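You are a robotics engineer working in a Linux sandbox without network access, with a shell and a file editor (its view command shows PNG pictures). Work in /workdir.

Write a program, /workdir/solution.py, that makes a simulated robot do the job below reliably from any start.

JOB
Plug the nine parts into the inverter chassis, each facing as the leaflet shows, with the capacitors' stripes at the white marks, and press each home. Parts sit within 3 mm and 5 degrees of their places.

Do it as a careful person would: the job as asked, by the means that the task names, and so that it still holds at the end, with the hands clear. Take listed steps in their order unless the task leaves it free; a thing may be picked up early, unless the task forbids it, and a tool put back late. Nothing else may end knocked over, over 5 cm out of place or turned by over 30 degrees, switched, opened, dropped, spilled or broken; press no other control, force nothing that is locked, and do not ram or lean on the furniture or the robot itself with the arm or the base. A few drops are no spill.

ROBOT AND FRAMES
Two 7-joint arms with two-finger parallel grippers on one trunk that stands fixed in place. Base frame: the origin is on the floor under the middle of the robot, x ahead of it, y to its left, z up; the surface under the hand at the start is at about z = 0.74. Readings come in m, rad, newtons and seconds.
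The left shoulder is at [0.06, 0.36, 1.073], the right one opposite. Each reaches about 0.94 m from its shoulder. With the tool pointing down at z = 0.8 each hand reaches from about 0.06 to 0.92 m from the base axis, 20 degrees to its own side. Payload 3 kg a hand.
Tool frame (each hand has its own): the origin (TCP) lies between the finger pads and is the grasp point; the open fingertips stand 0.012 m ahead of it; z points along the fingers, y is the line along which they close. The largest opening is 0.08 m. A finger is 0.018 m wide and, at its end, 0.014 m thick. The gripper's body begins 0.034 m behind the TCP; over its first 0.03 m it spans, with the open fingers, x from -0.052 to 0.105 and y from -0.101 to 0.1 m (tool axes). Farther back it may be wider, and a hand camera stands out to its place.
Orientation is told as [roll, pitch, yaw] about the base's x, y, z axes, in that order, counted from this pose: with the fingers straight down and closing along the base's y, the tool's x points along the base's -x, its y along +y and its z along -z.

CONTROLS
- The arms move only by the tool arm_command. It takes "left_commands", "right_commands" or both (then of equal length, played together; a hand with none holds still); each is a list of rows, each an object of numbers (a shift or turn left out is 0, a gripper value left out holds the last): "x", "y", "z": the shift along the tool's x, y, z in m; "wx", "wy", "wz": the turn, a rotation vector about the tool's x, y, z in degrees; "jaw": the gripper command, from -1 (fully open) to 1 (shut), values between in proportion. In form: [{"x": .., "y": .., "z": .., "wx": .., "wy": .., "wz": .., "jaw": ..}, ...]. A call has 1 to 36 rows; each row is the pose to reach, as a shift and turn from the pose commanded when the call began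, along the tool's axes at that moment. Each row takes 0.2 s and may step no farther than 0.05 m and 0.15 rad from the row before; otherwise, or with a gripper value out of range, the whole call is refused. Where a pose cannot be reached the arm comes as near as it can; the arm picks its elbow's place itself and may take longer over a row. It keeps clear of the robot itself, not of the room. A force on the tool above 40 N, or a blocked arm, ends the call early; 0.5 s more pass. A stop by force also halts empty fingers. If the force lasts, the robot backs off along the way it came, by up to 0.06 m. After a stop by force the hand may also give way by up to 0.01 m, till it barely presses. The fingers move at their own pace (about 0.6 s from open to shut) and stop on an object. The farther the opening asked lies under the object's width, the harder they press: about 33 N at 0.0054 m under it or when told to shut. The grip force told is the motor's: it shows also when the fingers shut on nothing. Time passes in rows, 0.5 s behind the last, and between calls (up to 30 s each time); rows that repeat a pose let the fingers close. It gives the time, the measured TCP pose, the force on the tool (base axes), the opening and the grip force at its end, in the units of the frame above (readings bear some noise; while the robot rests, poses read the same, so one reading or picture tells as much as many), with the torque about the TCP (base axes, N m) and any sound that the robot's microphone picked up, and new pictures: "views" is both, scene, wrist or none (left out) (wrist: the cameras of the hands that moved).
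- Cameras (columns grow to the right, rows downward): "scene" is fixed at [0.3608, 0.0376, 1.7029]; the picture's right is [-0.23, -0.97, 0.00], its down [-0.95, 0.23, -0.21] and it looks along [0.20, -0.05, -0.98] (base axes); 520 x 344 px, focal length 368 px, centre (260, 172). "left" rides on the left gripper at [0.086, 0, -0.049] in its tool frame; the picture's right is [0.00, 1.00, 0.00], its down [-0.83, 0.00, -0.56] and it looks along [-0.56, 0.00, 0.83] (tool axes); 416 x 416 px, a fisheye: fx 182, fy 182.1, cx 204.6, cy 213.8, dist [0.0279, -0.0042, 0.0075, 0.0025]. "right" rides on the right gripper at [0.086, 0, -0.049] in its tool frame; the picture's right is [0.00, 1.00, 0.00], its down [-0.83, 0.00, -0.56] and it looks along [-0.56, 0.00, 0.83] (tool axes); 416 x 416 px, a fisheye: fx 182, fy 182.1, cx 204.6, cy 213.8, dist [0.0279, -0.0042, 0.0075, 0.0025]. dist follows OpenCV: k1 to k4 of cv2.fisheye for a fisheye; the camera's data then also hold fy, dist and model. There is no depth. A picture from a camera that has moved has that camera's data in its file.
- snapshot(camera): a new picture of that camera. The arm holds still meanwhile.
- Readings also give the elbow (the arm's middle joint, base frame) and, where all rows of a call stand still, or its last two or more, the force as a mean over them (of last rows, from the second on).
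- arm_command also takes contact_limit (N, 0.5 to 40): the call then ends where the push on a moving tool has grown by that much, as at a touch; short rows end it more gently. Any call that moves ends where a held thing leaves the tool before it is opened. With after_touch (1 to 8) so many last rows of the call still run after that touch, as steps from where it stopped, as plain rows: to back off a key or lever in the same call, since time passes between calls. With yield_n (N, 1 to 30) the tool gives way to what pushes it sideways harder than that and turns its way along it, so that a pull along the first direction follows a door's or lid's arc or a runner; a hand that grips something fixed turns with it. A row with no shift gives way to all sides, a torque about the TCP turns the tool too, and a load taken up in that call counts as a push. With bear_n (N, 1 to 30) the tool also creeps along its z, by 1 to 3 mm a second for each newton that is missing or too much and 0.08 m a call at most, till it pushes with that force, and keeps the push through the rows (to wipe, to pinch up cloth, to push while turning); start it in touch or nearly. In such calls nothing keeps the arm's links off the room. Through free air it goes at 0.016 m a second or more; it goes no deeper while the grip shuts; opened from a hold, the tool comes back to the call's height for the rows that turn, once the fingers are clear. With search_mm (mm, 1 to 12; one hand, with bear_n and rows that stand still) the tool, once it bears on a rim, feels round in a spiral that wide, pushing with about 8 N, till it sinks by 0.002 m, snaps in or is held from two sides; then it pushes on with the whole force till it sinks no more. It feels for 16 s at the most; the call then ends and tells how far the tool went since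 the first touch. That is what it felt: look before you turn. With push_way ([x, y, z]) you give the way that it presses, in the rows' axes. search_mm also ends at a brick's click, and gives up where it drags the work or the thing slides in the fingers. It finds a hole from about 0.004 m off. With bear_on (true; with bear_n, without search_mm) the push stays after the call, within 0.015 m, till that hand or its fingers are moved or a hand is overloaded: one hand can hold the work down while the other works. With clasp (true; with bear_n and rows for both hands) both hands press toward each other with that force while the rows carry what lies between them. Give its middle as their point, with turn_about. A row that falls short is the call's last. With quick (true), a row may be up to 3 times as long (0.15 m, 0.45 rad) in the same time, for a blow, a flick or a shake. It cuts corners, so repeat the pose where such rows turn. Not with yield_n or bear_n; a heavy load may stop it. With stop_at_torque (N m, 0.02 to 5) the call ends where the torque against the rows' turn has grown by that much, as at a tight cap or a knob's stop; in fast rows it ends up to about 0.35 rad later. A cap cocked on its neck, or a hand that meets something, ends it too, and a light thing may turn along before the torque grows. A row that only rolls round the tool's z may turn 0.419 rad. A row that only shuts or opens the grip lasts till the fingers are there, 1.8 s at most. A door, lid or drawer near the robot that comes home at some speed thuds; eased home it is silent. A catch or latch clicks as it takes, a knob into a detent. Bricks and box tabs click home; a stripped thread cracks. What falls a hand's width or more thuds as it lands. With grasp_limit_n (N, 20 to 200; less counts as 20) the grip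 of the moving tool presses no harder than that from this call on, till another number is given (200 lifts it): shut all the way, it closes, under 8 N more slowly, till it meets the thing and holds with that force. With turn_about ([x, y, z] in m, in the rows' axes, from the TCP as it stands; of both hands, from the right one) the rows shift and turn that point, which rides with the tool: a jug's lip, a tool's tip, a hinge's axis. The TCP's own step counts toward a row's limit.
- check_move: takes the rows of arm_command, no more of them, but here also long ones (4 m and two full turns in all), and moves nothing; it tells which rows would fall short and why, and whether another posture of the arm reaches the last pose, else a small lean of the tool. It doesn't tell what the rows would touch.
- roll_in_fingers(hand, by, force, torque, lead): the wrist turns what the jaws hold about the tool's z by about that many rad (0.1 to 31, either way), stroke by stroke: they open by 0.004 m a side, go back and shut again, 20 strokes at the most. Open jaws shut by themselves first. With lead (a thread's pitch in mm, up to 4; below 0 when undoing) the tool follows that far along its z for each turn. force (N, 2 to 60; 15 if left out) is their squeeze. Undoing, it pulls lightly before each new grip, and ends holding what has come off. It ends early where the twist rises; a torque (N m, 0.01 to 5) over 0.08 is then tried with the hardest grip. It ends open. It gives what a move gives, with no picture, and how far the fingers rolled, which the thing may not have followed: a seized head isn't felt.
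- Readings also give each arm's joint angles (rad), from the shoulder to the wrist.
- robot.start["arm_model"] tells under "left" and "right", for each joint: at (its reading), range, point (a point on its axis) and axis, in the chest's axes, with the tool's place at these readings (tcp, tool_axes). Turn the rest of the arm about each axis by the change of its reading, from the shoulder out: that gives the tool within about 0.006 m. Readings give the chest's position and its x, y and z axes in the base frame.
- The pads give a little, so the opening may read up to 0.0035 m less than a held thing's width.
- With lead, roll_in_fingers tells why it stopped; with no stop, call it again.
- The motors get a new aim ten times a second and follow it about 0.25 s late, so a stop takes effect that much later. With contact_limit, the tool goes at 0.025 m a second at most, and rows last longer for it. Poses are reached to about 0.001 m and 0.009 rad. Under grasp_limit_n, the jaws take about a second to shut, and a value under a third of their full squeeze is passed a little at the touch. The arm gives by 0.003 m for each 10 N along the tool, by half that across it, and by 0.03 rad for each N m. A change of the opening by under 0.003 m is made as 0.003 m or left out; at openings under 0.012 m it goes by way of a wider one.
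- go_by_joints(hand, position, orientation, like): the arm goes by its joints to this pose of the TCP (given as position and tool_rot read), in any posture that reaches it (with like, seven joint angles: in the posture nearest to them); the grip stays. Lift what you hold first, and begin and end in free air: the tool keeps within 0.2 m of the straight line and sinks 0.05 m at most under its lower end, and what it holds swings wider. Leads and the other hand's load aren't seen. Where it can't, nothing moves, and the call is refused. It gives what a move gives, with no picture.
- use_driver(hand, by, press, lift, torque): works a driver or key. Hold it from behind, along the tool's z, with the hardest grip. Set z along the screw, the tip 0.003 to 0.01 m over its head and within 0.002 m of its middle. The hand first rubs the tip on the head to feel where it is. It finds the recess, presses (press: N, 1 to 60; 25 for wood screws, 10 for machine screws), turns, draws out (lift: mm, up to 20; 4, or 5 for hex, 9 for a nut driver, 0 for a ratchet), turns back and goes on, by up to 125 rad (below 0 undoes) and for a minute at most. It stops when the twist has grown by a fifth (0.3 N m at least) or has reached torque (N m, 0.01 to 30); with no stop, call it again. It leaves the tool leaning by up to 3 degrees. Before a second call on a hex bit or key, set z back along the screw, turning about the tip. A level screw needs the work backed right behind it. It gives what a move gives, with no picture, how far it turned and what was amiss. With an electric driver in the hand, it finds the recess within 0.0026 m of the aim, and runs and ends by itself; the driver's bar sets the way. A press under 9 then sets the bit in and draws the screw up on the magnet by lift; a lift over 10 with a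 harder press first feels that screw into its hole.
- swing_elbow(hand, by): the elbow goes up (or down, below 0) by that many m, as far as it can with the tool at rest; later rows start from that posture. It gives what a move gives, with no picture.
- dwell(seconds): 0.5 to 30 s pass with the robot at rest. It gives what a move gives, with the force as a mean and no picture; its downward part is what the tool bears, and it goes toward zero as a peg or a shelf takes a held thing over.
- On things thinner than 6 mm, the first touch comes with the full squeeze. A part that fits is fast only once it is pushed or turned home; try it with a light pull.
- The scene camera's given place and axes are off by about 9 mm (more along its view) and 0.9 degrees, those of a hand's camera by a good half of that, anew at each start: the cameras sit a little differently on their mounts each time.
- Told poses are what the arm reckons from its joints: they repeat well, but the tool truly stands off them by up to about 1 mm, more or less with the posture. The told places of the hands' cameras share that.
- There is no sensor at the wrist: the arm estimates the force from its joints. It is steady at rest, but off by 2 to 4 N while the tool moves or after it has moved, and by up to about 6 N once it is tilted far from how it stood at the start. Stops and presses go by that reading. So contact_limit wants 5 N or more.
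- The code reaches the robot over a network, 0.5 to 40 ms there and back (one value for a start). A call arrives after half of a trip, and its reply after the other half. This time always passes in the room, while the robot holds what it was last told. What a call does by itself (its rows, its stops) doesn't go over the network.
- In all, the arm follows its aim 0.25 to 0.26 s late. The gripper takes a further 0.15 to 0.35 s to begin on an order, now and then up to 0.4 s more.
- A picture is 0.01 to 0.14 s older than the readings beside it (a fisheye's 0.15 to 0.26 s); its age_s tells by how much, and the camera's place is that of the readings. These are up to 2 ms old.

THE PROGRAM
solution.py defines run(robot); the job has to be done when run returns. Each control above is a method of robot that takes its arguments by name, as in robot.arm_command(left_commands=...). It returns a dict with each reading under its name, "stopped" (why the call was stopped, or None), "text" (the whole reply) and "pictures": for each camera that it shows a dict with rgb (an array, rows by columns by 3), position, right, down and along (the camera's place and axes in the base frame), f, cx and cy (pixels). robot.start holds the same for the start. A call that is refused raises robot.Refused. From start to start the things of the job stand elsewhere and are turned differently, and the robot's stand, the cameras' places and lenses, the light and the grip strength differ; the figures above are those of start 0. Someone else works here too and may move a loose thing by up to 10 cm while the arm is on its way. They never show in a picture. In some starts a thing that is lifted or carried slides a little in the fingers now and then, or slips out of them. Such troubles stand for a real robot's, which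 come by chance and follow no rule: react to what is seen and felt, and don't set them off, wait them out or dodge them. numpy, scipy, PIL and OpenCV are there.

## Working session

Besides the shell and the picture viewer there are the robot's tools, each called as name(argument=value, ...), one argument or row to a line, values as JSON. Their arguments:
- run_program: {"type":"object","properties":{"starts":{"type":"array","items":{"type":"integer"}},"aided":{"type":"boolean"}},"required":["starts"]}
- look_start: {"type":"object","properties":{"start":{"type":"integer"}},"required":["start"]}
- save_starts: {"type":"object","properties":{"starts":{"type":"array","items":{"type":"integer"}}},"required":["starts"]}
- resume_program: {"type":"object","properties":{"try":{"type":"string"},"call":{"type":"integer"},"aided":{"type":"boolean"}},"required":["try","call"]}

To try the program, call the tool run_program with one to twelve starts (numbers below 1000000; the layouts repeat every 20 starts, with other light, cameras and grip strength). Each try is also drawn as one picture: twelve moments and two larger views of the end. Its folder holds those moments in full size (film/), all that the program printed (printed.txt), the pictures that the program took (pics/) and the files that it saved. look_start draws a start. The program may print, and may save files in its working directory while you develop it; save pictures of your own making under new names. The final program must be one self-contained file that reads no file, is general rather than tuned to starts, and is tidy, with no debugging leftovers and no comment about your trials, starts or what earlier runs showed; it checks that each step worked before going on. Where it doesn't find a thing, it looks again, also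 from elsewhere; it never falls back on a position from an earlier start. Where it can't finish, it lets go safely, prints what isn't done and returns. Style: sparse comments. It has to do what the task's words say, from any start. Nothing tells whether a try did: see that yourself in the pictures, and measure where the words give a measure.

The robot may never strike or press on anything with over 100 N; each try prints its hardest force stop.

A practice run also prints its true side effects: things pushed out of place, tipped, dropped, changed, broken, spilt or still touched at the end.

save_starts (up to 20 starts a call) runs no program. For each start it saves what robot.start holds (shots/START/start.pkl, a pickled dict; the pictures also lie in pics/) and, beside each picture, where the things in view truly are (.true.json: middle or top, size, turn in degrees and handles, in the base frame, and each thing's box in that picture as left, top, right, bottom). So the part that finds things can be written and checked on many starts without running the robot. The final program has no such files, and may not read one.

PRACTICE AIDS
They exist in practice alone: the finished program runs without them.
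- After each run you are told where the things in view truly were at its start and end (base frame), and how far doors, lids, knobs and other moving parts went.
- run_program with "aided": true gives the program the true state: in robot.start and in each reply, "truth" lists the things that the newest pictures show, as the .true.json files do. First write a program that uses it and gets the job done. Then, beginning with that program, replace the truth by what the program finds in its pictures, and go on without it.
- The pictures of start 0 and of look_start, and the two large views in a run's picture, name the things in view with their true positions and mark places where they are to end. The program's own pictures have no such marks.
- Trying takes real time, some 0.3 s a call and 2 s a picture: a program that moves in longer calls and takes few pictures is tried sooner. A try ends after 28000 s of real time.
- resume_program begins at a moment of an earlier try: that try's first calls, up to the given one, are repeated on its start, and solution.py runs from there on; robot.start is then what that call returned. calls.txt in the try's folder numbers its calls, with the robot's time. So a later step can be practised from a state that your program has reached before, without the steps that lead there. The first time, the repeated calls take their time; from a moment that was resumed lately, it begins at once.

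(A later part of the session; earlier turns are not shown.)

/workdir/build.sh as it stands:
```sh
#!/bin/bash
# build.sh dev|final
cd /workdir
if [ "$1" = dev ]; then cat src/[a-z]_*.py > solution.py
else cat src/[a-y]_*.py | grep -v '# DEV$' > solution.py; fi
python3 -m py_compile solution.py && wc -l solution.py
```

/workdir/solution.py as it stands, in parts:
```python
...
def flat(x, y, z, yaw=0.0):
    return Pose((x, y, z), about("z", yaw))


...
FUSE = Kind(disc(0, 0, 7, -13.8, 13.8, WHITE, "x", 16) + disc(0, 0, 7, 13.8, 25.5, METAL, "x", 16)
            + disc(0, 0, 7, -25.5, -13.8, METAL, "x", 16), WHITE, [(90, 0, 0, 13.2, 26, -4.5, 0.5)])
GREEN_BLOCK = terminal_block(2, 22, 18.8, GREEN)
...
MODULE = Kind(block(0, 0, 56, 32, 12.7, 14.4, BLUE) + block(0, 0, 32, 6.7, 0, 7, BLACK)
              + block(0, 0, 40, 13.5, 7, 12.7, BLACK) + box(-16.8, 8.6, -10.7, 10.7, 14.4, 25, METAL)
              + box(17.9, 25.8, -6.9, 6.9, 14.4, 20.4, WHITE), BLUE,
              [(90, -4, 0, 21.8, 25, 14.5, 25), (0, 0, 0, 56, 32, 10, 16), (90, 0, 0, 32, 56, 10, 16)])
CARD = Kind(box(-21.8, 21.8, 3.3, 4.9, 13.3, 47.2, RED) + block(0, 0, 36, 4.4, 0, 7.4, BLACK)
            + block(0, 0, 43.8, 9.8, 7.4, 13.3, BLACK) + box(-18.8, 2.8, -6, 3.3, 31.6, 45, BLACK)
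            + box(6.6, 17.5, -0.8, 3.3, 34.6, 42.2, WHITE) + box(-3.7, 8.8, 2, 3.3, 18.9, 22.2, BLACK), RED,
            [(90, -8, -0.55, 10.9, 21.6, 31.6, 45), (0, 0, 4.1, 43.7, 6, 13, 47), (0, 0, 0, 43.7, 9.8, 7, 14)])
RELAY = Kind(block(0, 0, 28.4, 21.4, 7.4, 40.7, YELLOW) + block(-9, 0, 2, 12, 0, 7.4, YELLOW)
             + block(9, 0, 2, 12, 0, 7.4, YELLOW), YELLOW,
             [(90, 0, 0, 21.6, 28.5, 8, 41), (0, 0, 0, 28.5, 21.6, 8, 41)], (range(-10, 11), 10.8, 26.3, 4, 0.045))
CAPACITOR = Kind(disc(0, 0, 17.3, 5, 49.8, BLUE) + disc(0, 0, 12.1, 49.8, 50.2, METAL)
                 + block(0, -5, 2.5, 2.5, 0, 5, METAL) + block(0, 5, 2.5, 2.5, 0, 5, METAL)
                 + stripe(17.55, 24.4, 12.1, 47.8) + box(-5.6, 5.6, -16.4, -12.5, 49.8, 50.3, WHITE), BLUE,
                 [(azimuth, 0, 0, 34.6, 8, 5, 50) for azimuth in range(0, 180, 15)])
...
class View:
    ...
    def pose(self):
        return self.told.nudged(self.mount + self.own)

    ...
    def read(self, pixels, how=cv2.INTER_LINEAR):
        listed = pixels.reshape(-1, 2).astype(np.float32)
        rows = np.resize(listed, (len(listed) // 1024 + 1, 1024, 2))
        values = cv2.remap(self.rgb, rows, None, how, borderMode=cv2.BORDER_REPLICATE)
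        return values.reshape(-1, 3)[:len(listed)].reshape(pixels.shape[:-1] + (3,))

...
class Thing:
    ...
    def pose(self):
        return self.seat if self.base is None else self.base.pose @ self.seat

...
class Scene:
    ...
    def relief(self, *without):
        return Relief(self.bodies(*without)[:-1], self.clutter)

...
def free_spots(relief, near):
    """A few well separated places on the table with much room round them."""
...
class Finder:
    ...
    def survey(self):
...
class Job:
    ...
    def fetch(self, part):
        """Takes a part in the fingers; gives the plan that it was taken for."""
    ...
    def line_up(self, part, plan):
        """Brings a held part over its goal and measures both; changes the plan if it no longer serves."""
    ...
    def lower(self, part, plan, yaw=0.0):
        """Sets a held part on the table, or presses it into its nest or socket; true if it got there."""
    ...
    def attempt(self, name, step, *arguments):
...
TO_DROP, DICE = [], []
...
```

View /workdir/v/a.png

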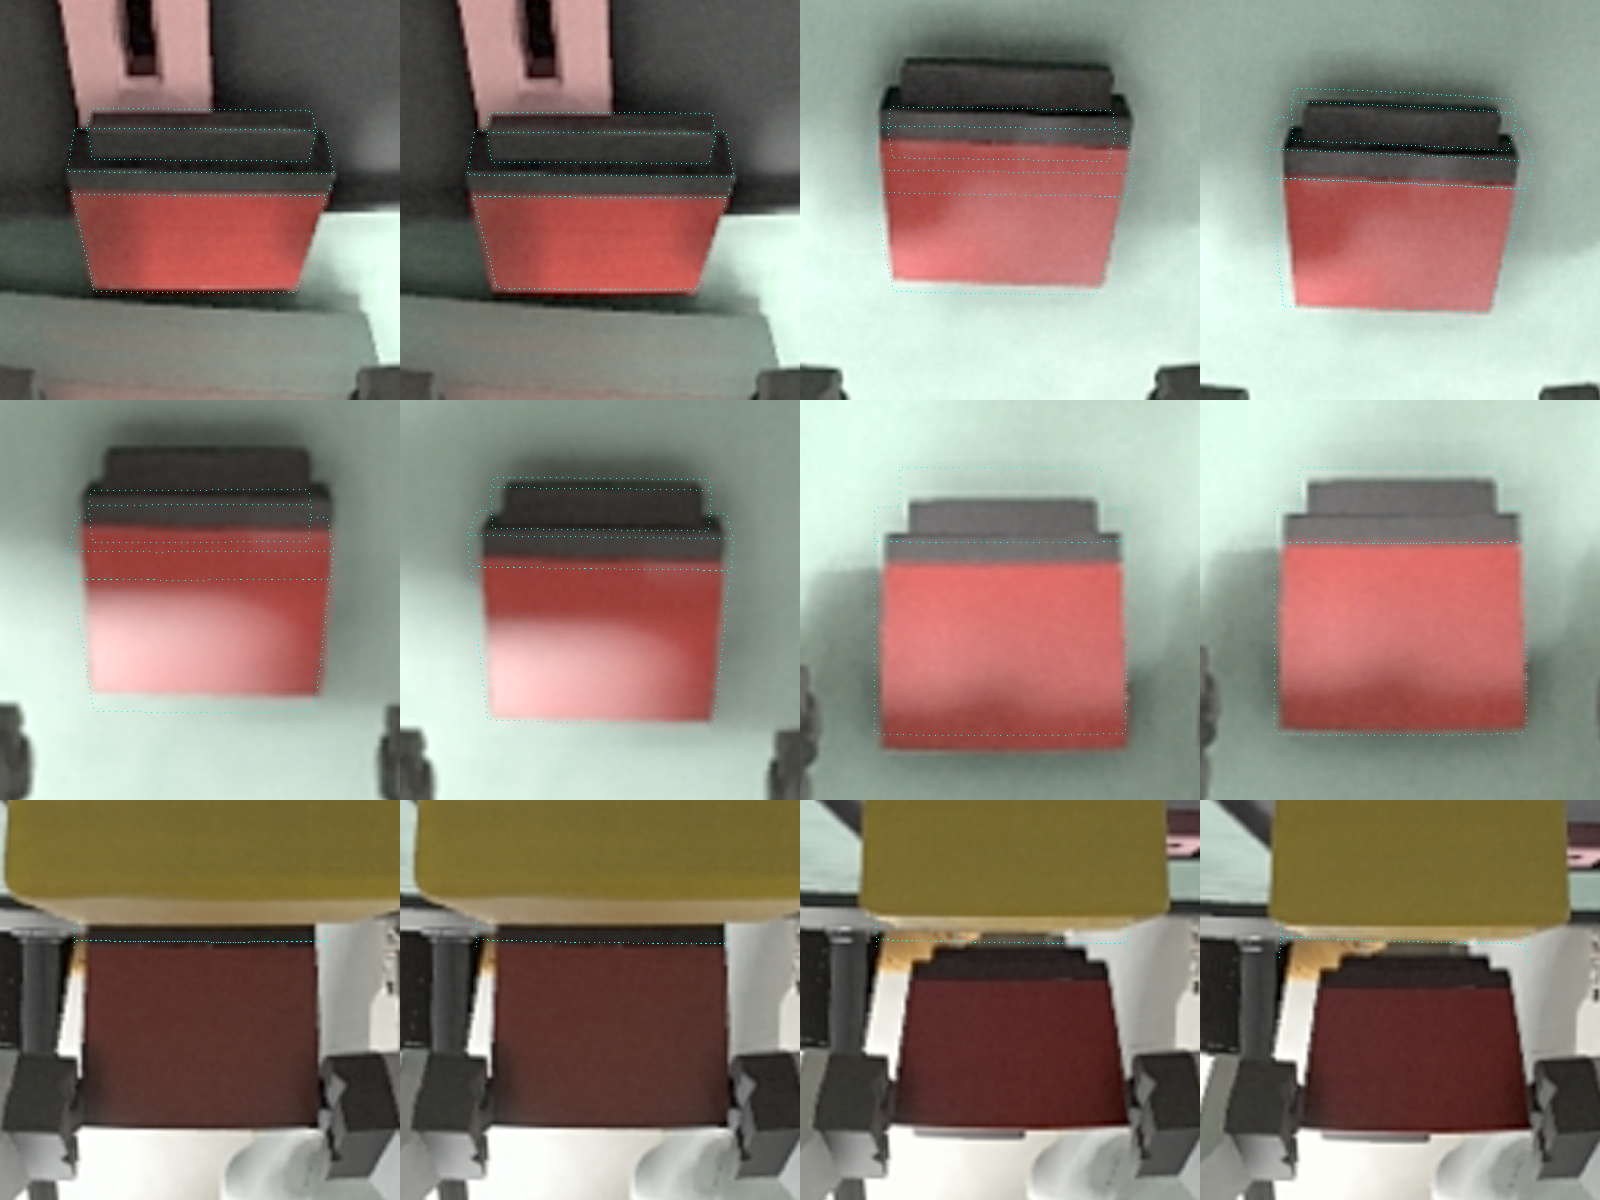

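```bash
cd /workdir
./build.sh dev && cat >> solution.py <<'E'


def _work(self):
    TO_DROP.clear()
    self.finder.survey()
    for part in (self.scene.parts[4], self.scene.parts[5]):
        for n in range(3):
            plan = self.fetch(part)
            spot = free_spots(self.scene.relief(part), part.pose.p)[n % 2]
            plan.base, plan.seat = None, flat(*spot, part.pose.yaw + 10)
            plan = self.line_up(part, plan)
            self.lower(part, plan)
            ok = self.attempt(part.name, self.release, part, plan)
            print(part.name, ok, part.pose.tilt)
            if not ok:
                break


Job.work = _work
E
python3 -c "
exec(open('/workdir/dev.py').read())
for n,k in dict(card=CARD,relay=RELAY,cap=CAPACITOR,mod=MODULE,green=GREEN_BLOCK,fuse=FUSE).items(): print(n,len(k.rests),[r[2].round(2).tolist() for r in k.steady][:9])"
```

```text
1792 solution.py
card 6 [[-0.0, 1.0, 0.05], [-1.0, 0.0, 0.0], [-0.0, -1.0, 0.0], [1.0, 0.0, 0.0], [0.0, 0.23, -0.97]]
relay 6 [[0.0, 0.0, 1.0], [-1.0, 0.0, 0.0], [1.0, 0.0, 0.0], [-0.0, 1.0, 0.0], [-0.0, -1.0, 0.0], [0.0, 0.0, -1.0]]
cap 37 [[-0.3, 0.0, 0.95], [0.3, -0.0, 0.95], [0.31, 0.95, 0.03], [-0.31, 0.95, 0.03], [0.11, 0.99, 0.02], [-0.11, 0.99, 0.02], [0.71, 0.71, 0.0], [0.87, 0.5, 0.0], [0.97, 0.26, 0.0]]
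mod 10 [[0.0, 0.0, 1.0], [0.0, 0.71, 0.71], [-0.0, -0.71, 0.71], [0.0, -0.89, -0.45], [-0.0, 0.89, -0.45], [0.0, 0.0, -1.0]]
green 6 [[0.0, 0.0, 1.0], [-0.0, 1.0, 0.02], [-1.0, 0.0, 0.0], [1.0, 0.0, 0.0], [-0.0, -1.0, 0.0], [-0.03, 0.0, -1.0]]
fuse 18 [[-0.0, 0.0, 1.0], [-0.0, -0.38, 0.92], [0.0, 0.38, 0.92], [-0.0, -0.71, 0.71], [-0.0, 0.71, 0.71], [-0.0, -0.92, 0.38], [0.0, 0.92, 0.38], [-0.0, -1.0, 0.0], [-1.0, 0.0, 0.0]]
```

run_program(
  starts=[64],
)

```text
start 64: the program ran to its end; ended at 166 s after 67 calls; force stops 0; side effects: none; picture: runs/018_start64/film.png
truly, at the start (base frame, m): inverter chassis middle [0.53, 0.144, 0.768], turned 13.0 degrees; link capacitor middle [0.637, 0.43, 0.772], turned -82.0 degrees; link capacitor middle [0.648, 0.355, 0.772], turned -82.0 degrees; green terminal block middle [0.581, 0.433, 0.759], turned 173.0 degrees; cartridge fuse middle [0.551, 0.35, 0.76], turned -82.0 degrees; yellow relay middle [0.642, -0.063, 0.767], turned -91.0 degrees; orange terminal block middle [0.64, -0.143, 0.761], turned -91.0 degrees; driver card middle [0.582, -0.061, 0.77], turned -91.0 degrees; driver card middle [0.58, -0.141, 0.77], turned -91.0 degrees; control module middle [0.521, -0.1, 0.759], turned -91.0 degrees; module tray middle [0.581, -0.101, 0.747], turned -91.0 degrees; capacitor tray middle [0.593, 0.386, 0.749], turned -82.0 degrees; yellow banana plug middle [0.772, -0.156, 0.751], turned -90.0 degrees; yellow banana plug middle [0.772, -0.116, 0.751], turned -90.0 degrees; blue banana plug middle [0.772, -0.192, 0.751], turned -90.0 degrees; blue banana plug middle [0.772, -0.232, 0.751], turned -90.0 degrees
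truly, at the end (base frame, m): inverter chassis middle [0.53, 0.144, 0.768], turned 13.0 degrees; link capacitor middle [0.637, 0.43, 0.772], turned -82.0 degrees; link capacitor middle [0.648, 0.355, 0.772], turned -82.0 degrees; cartridge fuse middle [0.551, 0.35, 0.76], turned -82.0 degrees; yellow relay middle [0.643, -0.063, 0.767], turned -91.0 degrees; orange terminal block middle [0.641, -0.143, 0.761], turned -91.0 degrees; driver card middle [0.582, -0.062, 0.77], turned -91.0 degrees; driver card middle [0.58, -0.142, 0.77], turned -91.0 degrees; control module middle [0.522, -0.101, 0.759], turned -91.0 degrees; capacitor tray middle [0.593, 0.386, 0.749], turned -82.0 degrees
job: the left arm doesn't reach its aim
Not done: fuse, green terminal block, orange terminal block, control module, first driver card, second driver card, relay, first capacitor, second capacitor
```

```bash
cd /workdir && ls && wc -l src/*.py && cat build.sh && cat runs/018_start64/notes.txt | tail -40
```

```text
__pycache__
ba.py
boardfit.pkl
brief.py
build.sh
c13.py
c13b.py
cal13.pkl
crops.py
dev.py
dims.py
dims2.py
fit1.py
fit2.py
fit3.py
head.py
lib.py
mont.py
o1.txt
o2.txt
obs.pkl
obs.py
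ov.py
p1.py
pics
runs
shots
solution.py
src
src_v1
src_v2
start0
stats.pkl
stats.py
stuck.py
t1.py
t10.py
t11.py
t12.py
t13.py
t2.py
t3.py
t4.py
t5.py
t6.py
t7.py
t8.py
t9.py
up.py
v
vs.py
  200 src/a_geom.py
  142 src/b_models.py
  290 src/c_vision.py
  321 src/d_scene.py
  191 src/e_arm.py
  185 src/f_plan.py
  198 src/g_hands.py
  179 src/h_job.py
   86 src/z_dev.py
 1792 total
#!/bin/bash
# build.sh dev|final
cd /workdir
if [ "$1" = dev ]; then cat src/[a-z]_*.py > solution.py
else cat src/[a-y]_*.py | grep -v '# DEV$' > solution.py; fi
python3 -m py_compile solution.py && wc -l solution.py
   6.9 v11 calibrate 0.79 [0.82, 0.73, 0.76, 0.82, 0.79] [-0.1 6.4 0.5 | 0.17 -0.17 0.06] [0.5298, 0.1443, 0.7807] 12.86 0.41
   9.7 v14 track capacitor tray 0.70 0.98 [-0.1 0.9 0.5 | -0.16 -0.13 0.77] 
   9.7 v14 nest fuse 0.89
   9.8 v14 nest green terminal block -0.98
   9.8 v14 nest first capacitor 0.95
   9.8 v14 nest second capacitor 0.97
  11.9 v17 track module tray 0.71 1.00 [-1.6 1.5 0.6 | -0.03 -0.07 -0.40] 
  12.0 v17 nest orange terminal block 0.97
  12.0 v17 nest control module 0.96
  12.1 v17 nest first driver card 0.70
  12.1 v17 nest second driver card 0.72
  12.2 v17 nest relay 0.99
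  13.9 v17 seeds green terminal block [[0.5438, 0.4215, 0.7617], [0.582, 0.434, 0.754], [0.57, 0.13, 0.7888], [0.814, 0.05, 0.748], [0.626, 0.15, 0.7888]]
  14.7 v17 match green terminal block [(2621, 176, 62), (2333, 136, 82), (3017, 164, 103), (1372, 26, 79), (-44, 9, 79), (-517, 48, 96), (-2082, -71, 78), (-3265, 0, 15), (-3851, -80, 9), (-3738, 101, 8)]
  15.4 v17 match green terminal block [(4423, -7, 173), (3607, -91, 152), (5883, 173, 1), (3868, 174, 173), (5182, -7, 1), (5176, -7, 1), (3875, -50, 92), (5881, 173, 1)]
  16.0 v17 match green terminal block [(214, 66, 161), (184, 96, 152), (189, -79, 162), (185, 49, 113), (200, 165, 78), (137, -127, 95), (171, -31, 111), (132, -2, 166)]
  16.5 v17 match green terminal block [(-51, 179, 66), (61, -92, 92), (39, 101, 158), (115, -99, 96), (59, -7, 72), (99, 65, 83), (-28, -8, 101), (84, 166, 73)]
  16.9 v17 match green terminal block [(13, 69, 84), (1, 94, 61), (0, 0, 0), (0, 0, 89), (0, 0, 90), (0, 0, 90), (0, 0, 90), (0, 180, 178)]
  18.1 v20 match green terminal block [(8503, -7, 0), (9059, 173, 1), (7022, -6, 179), (6946, -6, 179), (6393, 177, 178), (9057, 173, 1), (5176, -83, 158), (5889, 139, 93)]
  18.2 v20 track green terminal block 0.80 0.99 [0.0 0.0 0.0 | 0.02 -0.02 -0.08] 
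  18.2 v20 ink green terminal block 1 -0.04 186.24
  18.2 v20 ink green terminal block -1 0.59 126.09
  18.2 v20 ink green terminal block -1 0.54 125.33
  18.2 v20 found green terminal block [0.5825, 0.433, 0.7605] 173.24 1.29
  19.5 v20 plan first driver card left 2.56 [-0.002, -0.0006, 0.042] 0.08 0.05 10.90 20.90 chassis [0.538, 0.1441, 0.7814] 0.05
  19.5 v20 check 10 every row is in reach
  19.8 v21 track module tray 0.78 1.00 [0.6 0.8 1.1 | 0.18 -0.06 0.09] 
  20.0 v21 track first driver card 0.66 0.24 [-0.8 -0.1 -0.0 | -0.15 0.00 0.18] 
  20.1 v21 grip 10.50 [0.0 0.2 0.1 | -0.20 0.12 0.13] [2.4, 0.9, 1.9]
  20.1 v21 miss [-75.8 -11.5 54.6 | 0.23 0.24 -2.61]
  20.1 v21 TROUBLE job the left arm doesn't reach its aim
  20.2 v21 plan first driver card left 9.92 [-0.002, -0.0006, 0.0419] 0.11 0.19 10.50 20.50 module tray [0.5833, -0.0621, 0.748] 0.19
  20.2 v21 check 6 every row is in reach
  20.5 v22 track module tray 0.78 1.00 [-0.1 0.3 0.8 | 0.16 0.02 0.02] 
  20.7 v22 held first driver card 0.70 [0.3 0.7 1.3 | 0.22 0.80 0.46] 0.70 [0.3 0.7 1.3 | 0.22 0.80 0.46] [0.7, 0.65, 0.62, 0.41, 0.29, 0.65]
  20.7 v22 press 9 155.70 None [0.7, 0.5, 1.0] stopped in row 6 (left hand): it sank and bears again, or is held from two sides; the commanded pose is now the measured one
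  20.7 v22 plug first driver card False [-0.2 -0.6 0.3 | -0.15 -0.13 -0.03]
  20.9 v23 track module tray 0.76 1.00 [0.9 -0.2 0.7 | 0.13 0.01 0.13] 
  21.1 v23 track first driver card 0.64 0.24 [-0.5 -0.2 -0.0 | -0.16 -0.16 0.07] 
  21.2 v23 end None
```

```bash
cd /workdir && cat src/a_geom.py src/b_models.py
```

```text
"""Plugs the nine parts into the inverter chassis, in the leaflet's order."""
import functools
import itertools

import cv2
import numpy as np
from scipy import ndimage
from scipy.spatial import ConvexHull
from scipy.spatial.transform import Rotation

MM = 0.001
UP = np.array([0.0, 0.0, 1.0])


# ---------------------------------------------------------------- geometry

def turn(vector):
    return Rotation.from_rotvec(vector).as_matrix()


def turn_vector(matrix):
    return Rotation.from_matrix(matrix).as_rotvec()


def about(axis, degrees):
    return turn(np.radians(degrees) * np.eye(3)["xyz".index(axis)])


def unit(v):
    return v / (np.linalg.norm(v, axis=-1, keepdims=True) + 1e-12)


def aligning(a, b):
    """The shortest turn that takes direction a to direction b."""
    axis = np.cross(a, b)
    if np.linalg.norm(axis) < 1e-6:
        axis = np.cross(a, np.eye(3)[np.argmin(abs(a))])
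    return turn(unit(axis) * np.arccos(np.clip(a @ b, -1, 1)))


class Pose:
    def __init__(self, p=(0, 0, 0), R=None):
        self.p = np.array(p, float)
        self.R = np.eye(3) if R is None else np.array(R, float)

    def __matmul__(self, other):
        return Pose(self(other.p), self.R @ other.R)

    def __call__(self, points):
        return np.asarray(points) @ self.R.T + self.p

    def local(self, points):
        return (np.asarray(points) - self.p) @ self.R

    def inverse(self):
        return Pose(-self.p @ self.R, self.R.T)

    def shifted(self, by):
        return Pose(self.p + by, self.R)

    def nudged(self, twist):
        return self @ Pose(twist[:3], turn(twist[3:]))

    def twist_to(self, other):
        return np.r_[self.local(other.p), turn_vector(self.R.T @ other.R)]

    def is_near(self, other, distance, degrees):
        twist = self.twist_to(other)
        return np.linalg.norm(twist[:3]) < distance and np.linalg.norm(twist[3:]) < np.radians(degrees)

    @property
    def yaw(self):
        return np.degrees(np.arctan2(self.R[1, 0], self.R[0, 0]))

    @property
    def tilt(self):
        return np.degrees(np.arccos(np.clip(self.R[2, 2], -1, 1)))


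def flat(x, y, z, yaw=0.0):
    return Pose((x, y, z), about("z", yaw))


HALF_TURN = flat(0, 0, 0, 180)


class Prism:
    """A convex outline (mm, anticlockwise) drawn out along an axis."""

    def __init__(self, outline, low, high, colour, axis="z"):
        outline = np.array(outline, float)
        n = len(outline)
        order = {"z": [0, 1, 2], "x": [2, 0, 1], "y": [1, 2, 0]}[axis]
        side = unit(np.roll(outline, -1, 0) - outline)
        corners = np.r_[np.c_[outline, np.full(n, low)], np.c_[outline, np.full(n, high)]]
        normals = np.r_[np.c_[side[:, 1], -side[:, 0], np.zeros(n)], [-UP, UP]]
        self.corners, self.normals, self.colour = corners[:, order] * MM, normals[:, order], colour
        self.offsets = (self.corners @ self.normals.T).max(0)
        self.centre = self.corners.mean(0)
        self.radius = np.linalg.norm(self.corners - self.centre, axis=1).max()
        i = np.arange(n)
        j = (i + 1) % n
        self.edges = np.r_[np.c_[i, j, i, np.full(n, n)], np.c_[i + n, j + n, i, np.full(n, n + 1)],
                           np.c_[j, j + n, i, j]]

    def distance(self, points):
        return (points @ self.normals.T - self.offsets).max(-1)

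    def skin(self, step):
        """Points on the faces, with the normal and the area that each stands for."""
        points, normals, areas = [], [], []
        for normal, offset in zip(self.normals, self.offsets):
            face = self.corners[abs(self.corners @ normal - offset) < 1e-7]
            u = unit(face[1] - face[0])
            axes = np.array([u, np.cross(normal, u)])
            low, span = (face @ axes.T).min(0), np.ptp(face @ axes.T, axis=0)
            count = np.maximum(1, np.round(span / step)).astype(int)
            cells = (np.indices(count).reshape(2, -1).T + 0.5) / count * span + low
            cells = cells @ axes + normal * offset
            cells = cells[self.distance(cells) < 1e-7]
            points.append(cells)
            normals.append(np.tile(normal, (len(cells), 1)))
            areas.append(np.full(len(cells), np.prod(span / count)))
        return np.concatenate(points), np.concatenate(normals), np.concatenate(areas)


def box(x0, x1, y0, y1, z0, z1, colour):
    return [Prism([(x0, y0), (x1, y0), (x1, y1), (x0, y1)], z0, z1, colour)]


def block(x, y, length, width, z0, z1, colour):
    return box(x - length / 2, x + length / 2, y - width / 2, y + width / 2, z0, z1, colour)


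def circle(x, y, radius, sides):
    a = (np.arange(sides) + 0.5) * 2 * np.pi / sides
    return np.c_[x + radius * np.cos(a), y + radius * np.sin(a)]


def disc(x, y, radius, low, high, colour, axis="z", sides=24):
    return [Prism(circle(x, y, radius, sides), low, high, colour, axis)]


def walls(outer, inner, z0, z1, colour):
    return [Prism([inner[i - 1], outer[i - 1], outer[i], inner[i]], z0, z1, colour) for i in range(len(outer))]


def frame(x, y, outer, inner, z0, z1, colour):
    signs = np.array([(-1, -1), (1, -1), (1, 1), (-1, 1)]) / 2
    return walls((x, y) + signs * outer, (x, y) + signs * inner, z0, z1, colour)


class Shape:
    def __init__(self, prisms):
        self.prisms = prisms
        self.corners = np.concatenate([p.corners for p in prisms])
        self.centres = np.array([p.centre for p in prisms])
        self.radii = np.array([p.radius for p in prisms])
        self.centre = (self.corners.min(0) + self.corners.max(0)) / 2
        self.radius = np.linalg.norm(self.corners - self.centre, axis=1).max()
        self.ends = np.concatenate([p.corners[p.edges[:, :2]] for p in prisms])
        self.sides = np.concatenate([p.normals[p.edges[:, 2:]] for p in prisms])
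        self.skins = {}

    def distance(self, points):
        return np.min([p.distance(points) for p in self.prisms], axis=0)

    def skin(self, step):
        """Outer surface as points, normals, areas and colours."""
        if step not in self.skins:
            parts = [p.skin(step) + (p.colour,) for p in self.prisms]
            points, normals, areas = (np.concatenate([s[k] for s in parts]) for k in range(3))
            colours = np.concatenate([np.full(len(s[0]), s[3]) for s in parts])
            bare = self.distance(points + normals * 2e-5) > 0
            self.skins[step] = points[bare], normals[bare], areas[bare], colours[bare]
        return self.skins[step]


def cast(bodies, origin, rays):
    """First hits of rays on (shape, pose) bodies: depth, body, colour and normal."""
    count = len(rays)
    depth, which = np.full(count, 9.0), np.full(count, -1)
    colour, normal = np.zeros(count, int), np.zeros((count, 3))
    for k, (shape, pose) in enumerate(bodies):
        o, d = pose.local(origin), rays @ pose.R
        to = shape.centres - o
        along = to @ d.T
        reach = ((to ** 2).sum(1) - shape.radii ** 2)[:, None]
        near = (reach < 0) | ((along > 0) & (along ** 2 > reach))
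        for i in np.flatnonzero(near.any(1)):
            prism, some = shape.prisms[i], np.flatnonzero(near[i])
            slope = d[some] @ prism.normals.T + 1e-15
            t = (prism.offsets - prism.normals @ o) / slope
            entries = np.where(slope < 0, t, -9.0)
            enter = entries.max(1)
            hit = (enter > 0) & (enter < np.where(slope > 0, t, 9.0).min(1)) & (enter < depth[some])
            some = some[hit]
            depth[some], which[some], colour[some] = enter[hit], k, prism.colour
            normal[some] = prism.normals[entries[hit].argmax(1)] @ pose.R.T
    return depth, which, colour, normal


# ---------------------------------------------------------------- the things and the hand (sizes in mm)

HAND, TABLE, TRAY, PINK, BOARD, BLACK, WHITE, METAL, COPPER, GREEN, ORANGE, YELLOW, BLUE, RED = range(14)
# Each colour in full light, then the range of its saturation and of its brightness in shade and glare.
PALETTE, SATURATIONS, LIGHTS = np.split(np.array([
    (150, 150, 145, 0.02, 0.10, 50, 230), (150, 178, 160, 0.10, 0.145, 55, 205), (62, 62, 62, -0.02, 0.02, 26, 105),
    (210, 155, 155, 0.20, 0.35, 42, 220), (30, 90, 50, 0.12, 0.85, 32, 170), (55, 55, 53, 0.00, 0.08, 8, 90),
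    (225, 222, 208, 0.02, 0.12, 85, 290), (170, 168, 158, -0.04, 0.12, 70, 290), (190, 130, 70, 0.30, 0.85, 15, 170),
    (75, 165, 95, 0.38, 0.90, 28, 170), (195, 102, 36, 0.70, 1.35, 30, 180), (205, 163, 24, 0.70, 1.10, 45, 180),
    (40, 60, 110, 0.20, 0.75, 25, 130), (120, 22, 18, 0.70, 1.55, 20, 90)]), [3, 5], axis=1)
TABLE_TOP = 0.74
BOARD_TOP = TABLE_TOP + 40.7 * MM


def clips(x, y, outer, inner, gap, z0, z1, colour):
    prisms = []
    for k in (-1, 1):
        prisms += block(x + k * (outer[0] + inner[0]) / 4, y, (outer[0] - inner[0]) / 2, outer[1], z0, z1, colour)
        for j in (-1, 1):
            prisms += block(x + k * (inner[0] + gap) / 4, y + j * (outer[1] + inner[1]) / 4,
                            (inner[0] - gap) / 2, (outer[1] - inner[1]) / 2, z0, z1, colour)
    return prisms


def capacitor_socket(x, y):
    return (walls(circle(x, y, 21.3, 24), circle(x, y, 18.1, 24), 0, 15, BLACK)
            + frame(x, y, (21, 31), (3.2, 14), 0, 6, BLACK) + box(x - 5.1, x + 5.1, y - 21.7, y - 18.8, 2, 15.3, WHITE))


def tray(nests):
    return Shape(block(0, 0, 179, 199, 0, 5, TRAY) + frame(0, 0, (180, 200), (175.6, 195.6), 0, 11, TRAY) + nests)


CHASSIS = Shape(
    block(0, 0, 230, 150, -1.6, 0, BOARD) + block(0, 0, 226, 146, -40.7, -1.6, METAL)
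    + frame(34, 48, (30, 22), (20.6, 12.6), 0, 8, BLACK) + frame(-8, -50, (38.7, 13.7), (32.5, 7), 0, 8, BLACK)
    + frame(8, -2, (42.7, 11), (36.5, 4.8), 0, 8, BLACK) + frame(74, -2, (42.7, 11), (36.5, 4.8), 0, 8, BLACK)
    + frame(88, 48, (35.4, 15), (29.4, 8.6), 0, 9, ORANGE) + frame(-88, -52, (25.2, 14.8), (19.2, 8.6), 0, 9, GREEN)
    + capacitor_socket(-82, 46) + capacitor_socket(-24, 46)
    + block(-72, -6, 56, 19.6, 0, 4.6, BLACK) + clips(-72, -6, (56, 19.6), (51.6, 15.2), 30, 4.6, 15, COPPER)
    + sum((block(56 + 14 * k, -50, 10, 15, 0, 4, BLACK) for k in range(4)), []))
MODULE_TRAY = tray(
    frame(-40, 60, (37.5, 29), (22, 14), 5, 14.7, PINK) + frame(40, 60, (45.6, 25), (30, 10), 5, 14.7, PINK)
    + frame(-40, 0, (53, 21.5), (37, 6), 5, 14.7, PINK) + frame(40, 0, (53, 21.5), (37, 6), 5, 14.7, PINK)
    + frame(0, -60, (49.3, 24), (33.3, 8.3), 5, 14.7, PINK))
CAPACITOR_TRAY = tray(
    frame(-38, 50, (19.3, 29.3), (3.5, 15), 5, 12, PINK) + frame(38, 50, (19.3, 29.3), (3.5, 15), 5, 12, PINK)
    + frame(-42, -45, (35.7, 25.9), (19.4, 8.8), 5, 15, PINK)
    + block(30, -46, 58.5, 22.5, 5, 13.2, PINK) + clips(30, -46, (58.5, 22.5), (54, 15), 31.2, 13.2, 18, PINK))
BENCH = Shape(block(0, 0, 4000, 4000, -10, 0, TABLE)), flat(0.5, 0, TABLE_TOP)


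class Kind:
    """A sort of part.

    A pinch is a pair of faces: azimuth, x, y, width, length, lower and upper edge. Marks tell the front
    of a shape that is alike both ways round: xs, y, z, the way up and down to the plain face, least contrast.
    """

    def __init__(self, prisms, colour, pinches, marks=None):
        self.shape, self.colour, self.pinches, self.marks = Shape(prisms), colour, pinches, marks
        points, _, areas, _ = self.shape.skin(3 * MM)
        middle = np.average(points, axis=0, weights=areas)
        planes = ConvexHull(self.shape.corners).equations
        normals, heights = planes[:, :3], -planes[:, :3] @ middle - planes[:, 3]
        self.rests, self.steady = [], []
        for down in normals[np.argsort(normals[:, 2])]:
            if any(-rest[2] @ down > 0.995 for rest in self.rests):
                continue
            rest = aligning(-down, UP)
            plumbs = np.r_[[-UP], np.c_[circle(0, 0, 0.1, 8), -np.ones(8)]] @ rest
            holds = normals[(plumbs @ normals.T / heights).argmax(1)] @ down > 0.999
            if holds[0] or down[2] < -0.999:
                self.rests.append(rest)
            if holds.all():
                self.steady.append(rest)


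def terminal_block(poles, length, plug, colour):
    prisms = block(0, 0, length, 15.7, 8.3, 28.3, colour) + block(0, 0, plug, 8.2, 0, 8.3, colour)
    places = (np.arange(poles) - (poles - 1) / 2) * 10.2
    for x in places:
        prisms += disc(x, 0, 3.2, 28.3, 28.4, METAL, sides=10) + box(x - 3, x + 3, -7.95, -7.85, 13, 21, BLACK)
    return Kind(prisms, colour, [(90, 0, 0, 16, length, 8, 28), (0, 0, 0, length, 16, 8, 28)],
                (np.r_[places - 1.5, places, places + 1.5], 8, 17, 6, 0.13))


def stripe(radius, half_angle, z0, z1):
    a = np.radians(np.linspace(-half_angle, half_angle, 5) - 90)
    return [Prism(radius * np.c_[np.cos(a), np.sin(a)], z0, z1, WHITE)]


FUSE = Kind(disc(0, 0, 7, -13.8, 13.8, WHITE, "x", 16) + disc(0, 0, 7, 13.8, 25.5, METAL, "x", 16)
            + disc(0, 0, 7, -25.5, -13.8, METAL, "x", 16), WHITE, [(90, 0, 0, 13.2, 26, -4.5, 0.5)])
GREEN_BLOCK = terminal_block(2, 22, 18.8, GREEN)
ORANGE_BLOCK = terminal_block(3, 32.2, 29, ORANGE)
MODULE = Kind(block(0, 0, 56, 32, 12.7, 14.4, BLUE) + block(0, 0, 32, 6.7, 0, 7, BLACK)
              + block(0, 0, 40, 13.5, 7, 12.7, BLACK) + box(-16.8, 8.6, -10.7, 10.7, 14.4, 25, METAL)
              + box(17.9, 25.8, -6.9, 6.9, 14.4, 20.4, WHITE), BLUE,
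              [(90, -4, 0, 21.8, 25, 14.5, 25), (0, 0, 0, 56, 32, 10, 16), (90, 0, 0, 32, 56, 10, 16)])
CARD = Kind(box(-21.8, 21.8, 3.3, 4.9, 13.3, 47.2, RED) + block(0, 0, 36, 4.4, 0, 7.4, BLACK)
            + block(0, 0, 43.8, 9.8, 7.4, 13.3, BLACK) + box(-18.8, 2.8, -6, 3.3, 31.6, 45, BLACK)
            + box(6.6, 17.5, -0.8, 3.3, 34.6, 42.2, WHITE) + box(-3.7, 8.8, 2, 3.3, 18.9, 22.2, BLACK), RED,
            [(90, -8, -0.55, 10.9, 21.6, 31.6, 45), (0, 0, 4.1, 43.7, 6, 13, 47), (0, 0, 0, 43.7, 9.8, 7, 14)])
RELAY = Kind(block(0, 0, 28.4, 21.4, 7.4, 40.7, YELLOW) + block(-9, 0, 2, 12, 0, 7.4, YELLOW)
             + block(9, 0, 2, 12, 0, 7.4, YELLOW), YELLOW,
             [(90, 0, 0, 21.6, 28.5, 8, 41), (0, 0, 0, 28.5, 21.6, 8, 41)], (range(-10, 11), 10.8, 26.3, 4, 0.045))
CAPACITOR = Kind(disc(0, 0, 17.3, 5, 49.8, BLUE) + disc(0, 0, 12.1, 49.8, 50.2, METAL)
                 + block(0, -5, 2.5, 2.5, 0, 5, METAL) + block(0, 5, 2.5, 2.5, 0, 5, METAL)
                 + stripe(17.55, 24.4, 12.1, 47.8) + box(-5.6, 5.6, -16.4, -12.5, 49.8, 50.3, WHITE), BLUE,
                 [(azimuth, 0, 0, 34.6, 8, 5, 50) for azimuth in range(0, 180, 15)])

# In the leaflet's order: name, kind, tray, place in the tray, place on the chassis.
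LEAFLET = [
    ("fuse", FUSE, CAPACITOR_TRAY, (30, -46, 19.7), (-72, -6, 11.7)),
    ("green terminal block", GREEN_BLOCK, CAPACITOR_TRAY, (-42, -45, 7), (-88, -52, 0.7)),
    ("orange terminal block", ORANGE_BLOCK, MODULE_TRAY, (40, 60, 7), (88, 48, 0.7)),
    ("control module", MODULE, MODULE_TRAY, (0, -60, 7), (-8, -50, 0.7)),
    ("first driver card", CARD, MODULE_TRAY, (-40, 0, 7), (8, -2, 0.7)),
    ("second driver card", CARD, MODULE_TRAY, (40, 0, 7), (74, -2, 0.7)),
    ("relay", RELAY, MODULE_TRAY, (-40, 60, 7), (34, 48, 0.7)),
    ("first capacitor", CAPACITOR, CAPACITOR_TRAY, (38, 50, 7), (-82, 46, 0.7)),
    ("second capacitor", CAPACITOR, CAPACITOR_TRAY, (-38, 50, 7), (-24, 46, 0.7))]


def fingers(opening, extra=0.0):
    prisms = []
    for k in (1, -1):
        for half, outline in ((9, [(0, -6), (13.5, -6), (13.5, 12), (0, 12)]),
                              (10.5, [(9, -36), (26, -36), (26, -27), (13.5, -6), (4, -6)])):
            outline = np.array(outline, float)
            outline += np.sign(outline - outline.mean(0)) * extra + (opening / MM / 2, 0)
            prisms.append(Prism((outline * (k, 1))[::k], -half - extra, half + extra, HAND, "x"))
    return prisms


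PALM = block(0, 0, 60, 210, -100, -32, HAND)
HOUSING = Shape([Prism([(-115, -31), (-34, -20), (-34, 20), (-115, 31)], -103, 103, HAND, "y"),
                 Prism([(-100, 25), (-88, 25), (-46, 84), (-46, 98), (-68, 112), (-86, 92)], -14, 14, HAND, "y")]
                + box(-54, -20, -17, 17, -80, -44, HAND) + disc(0, 0, 48, -200, -110, HAND, sides=8))
```

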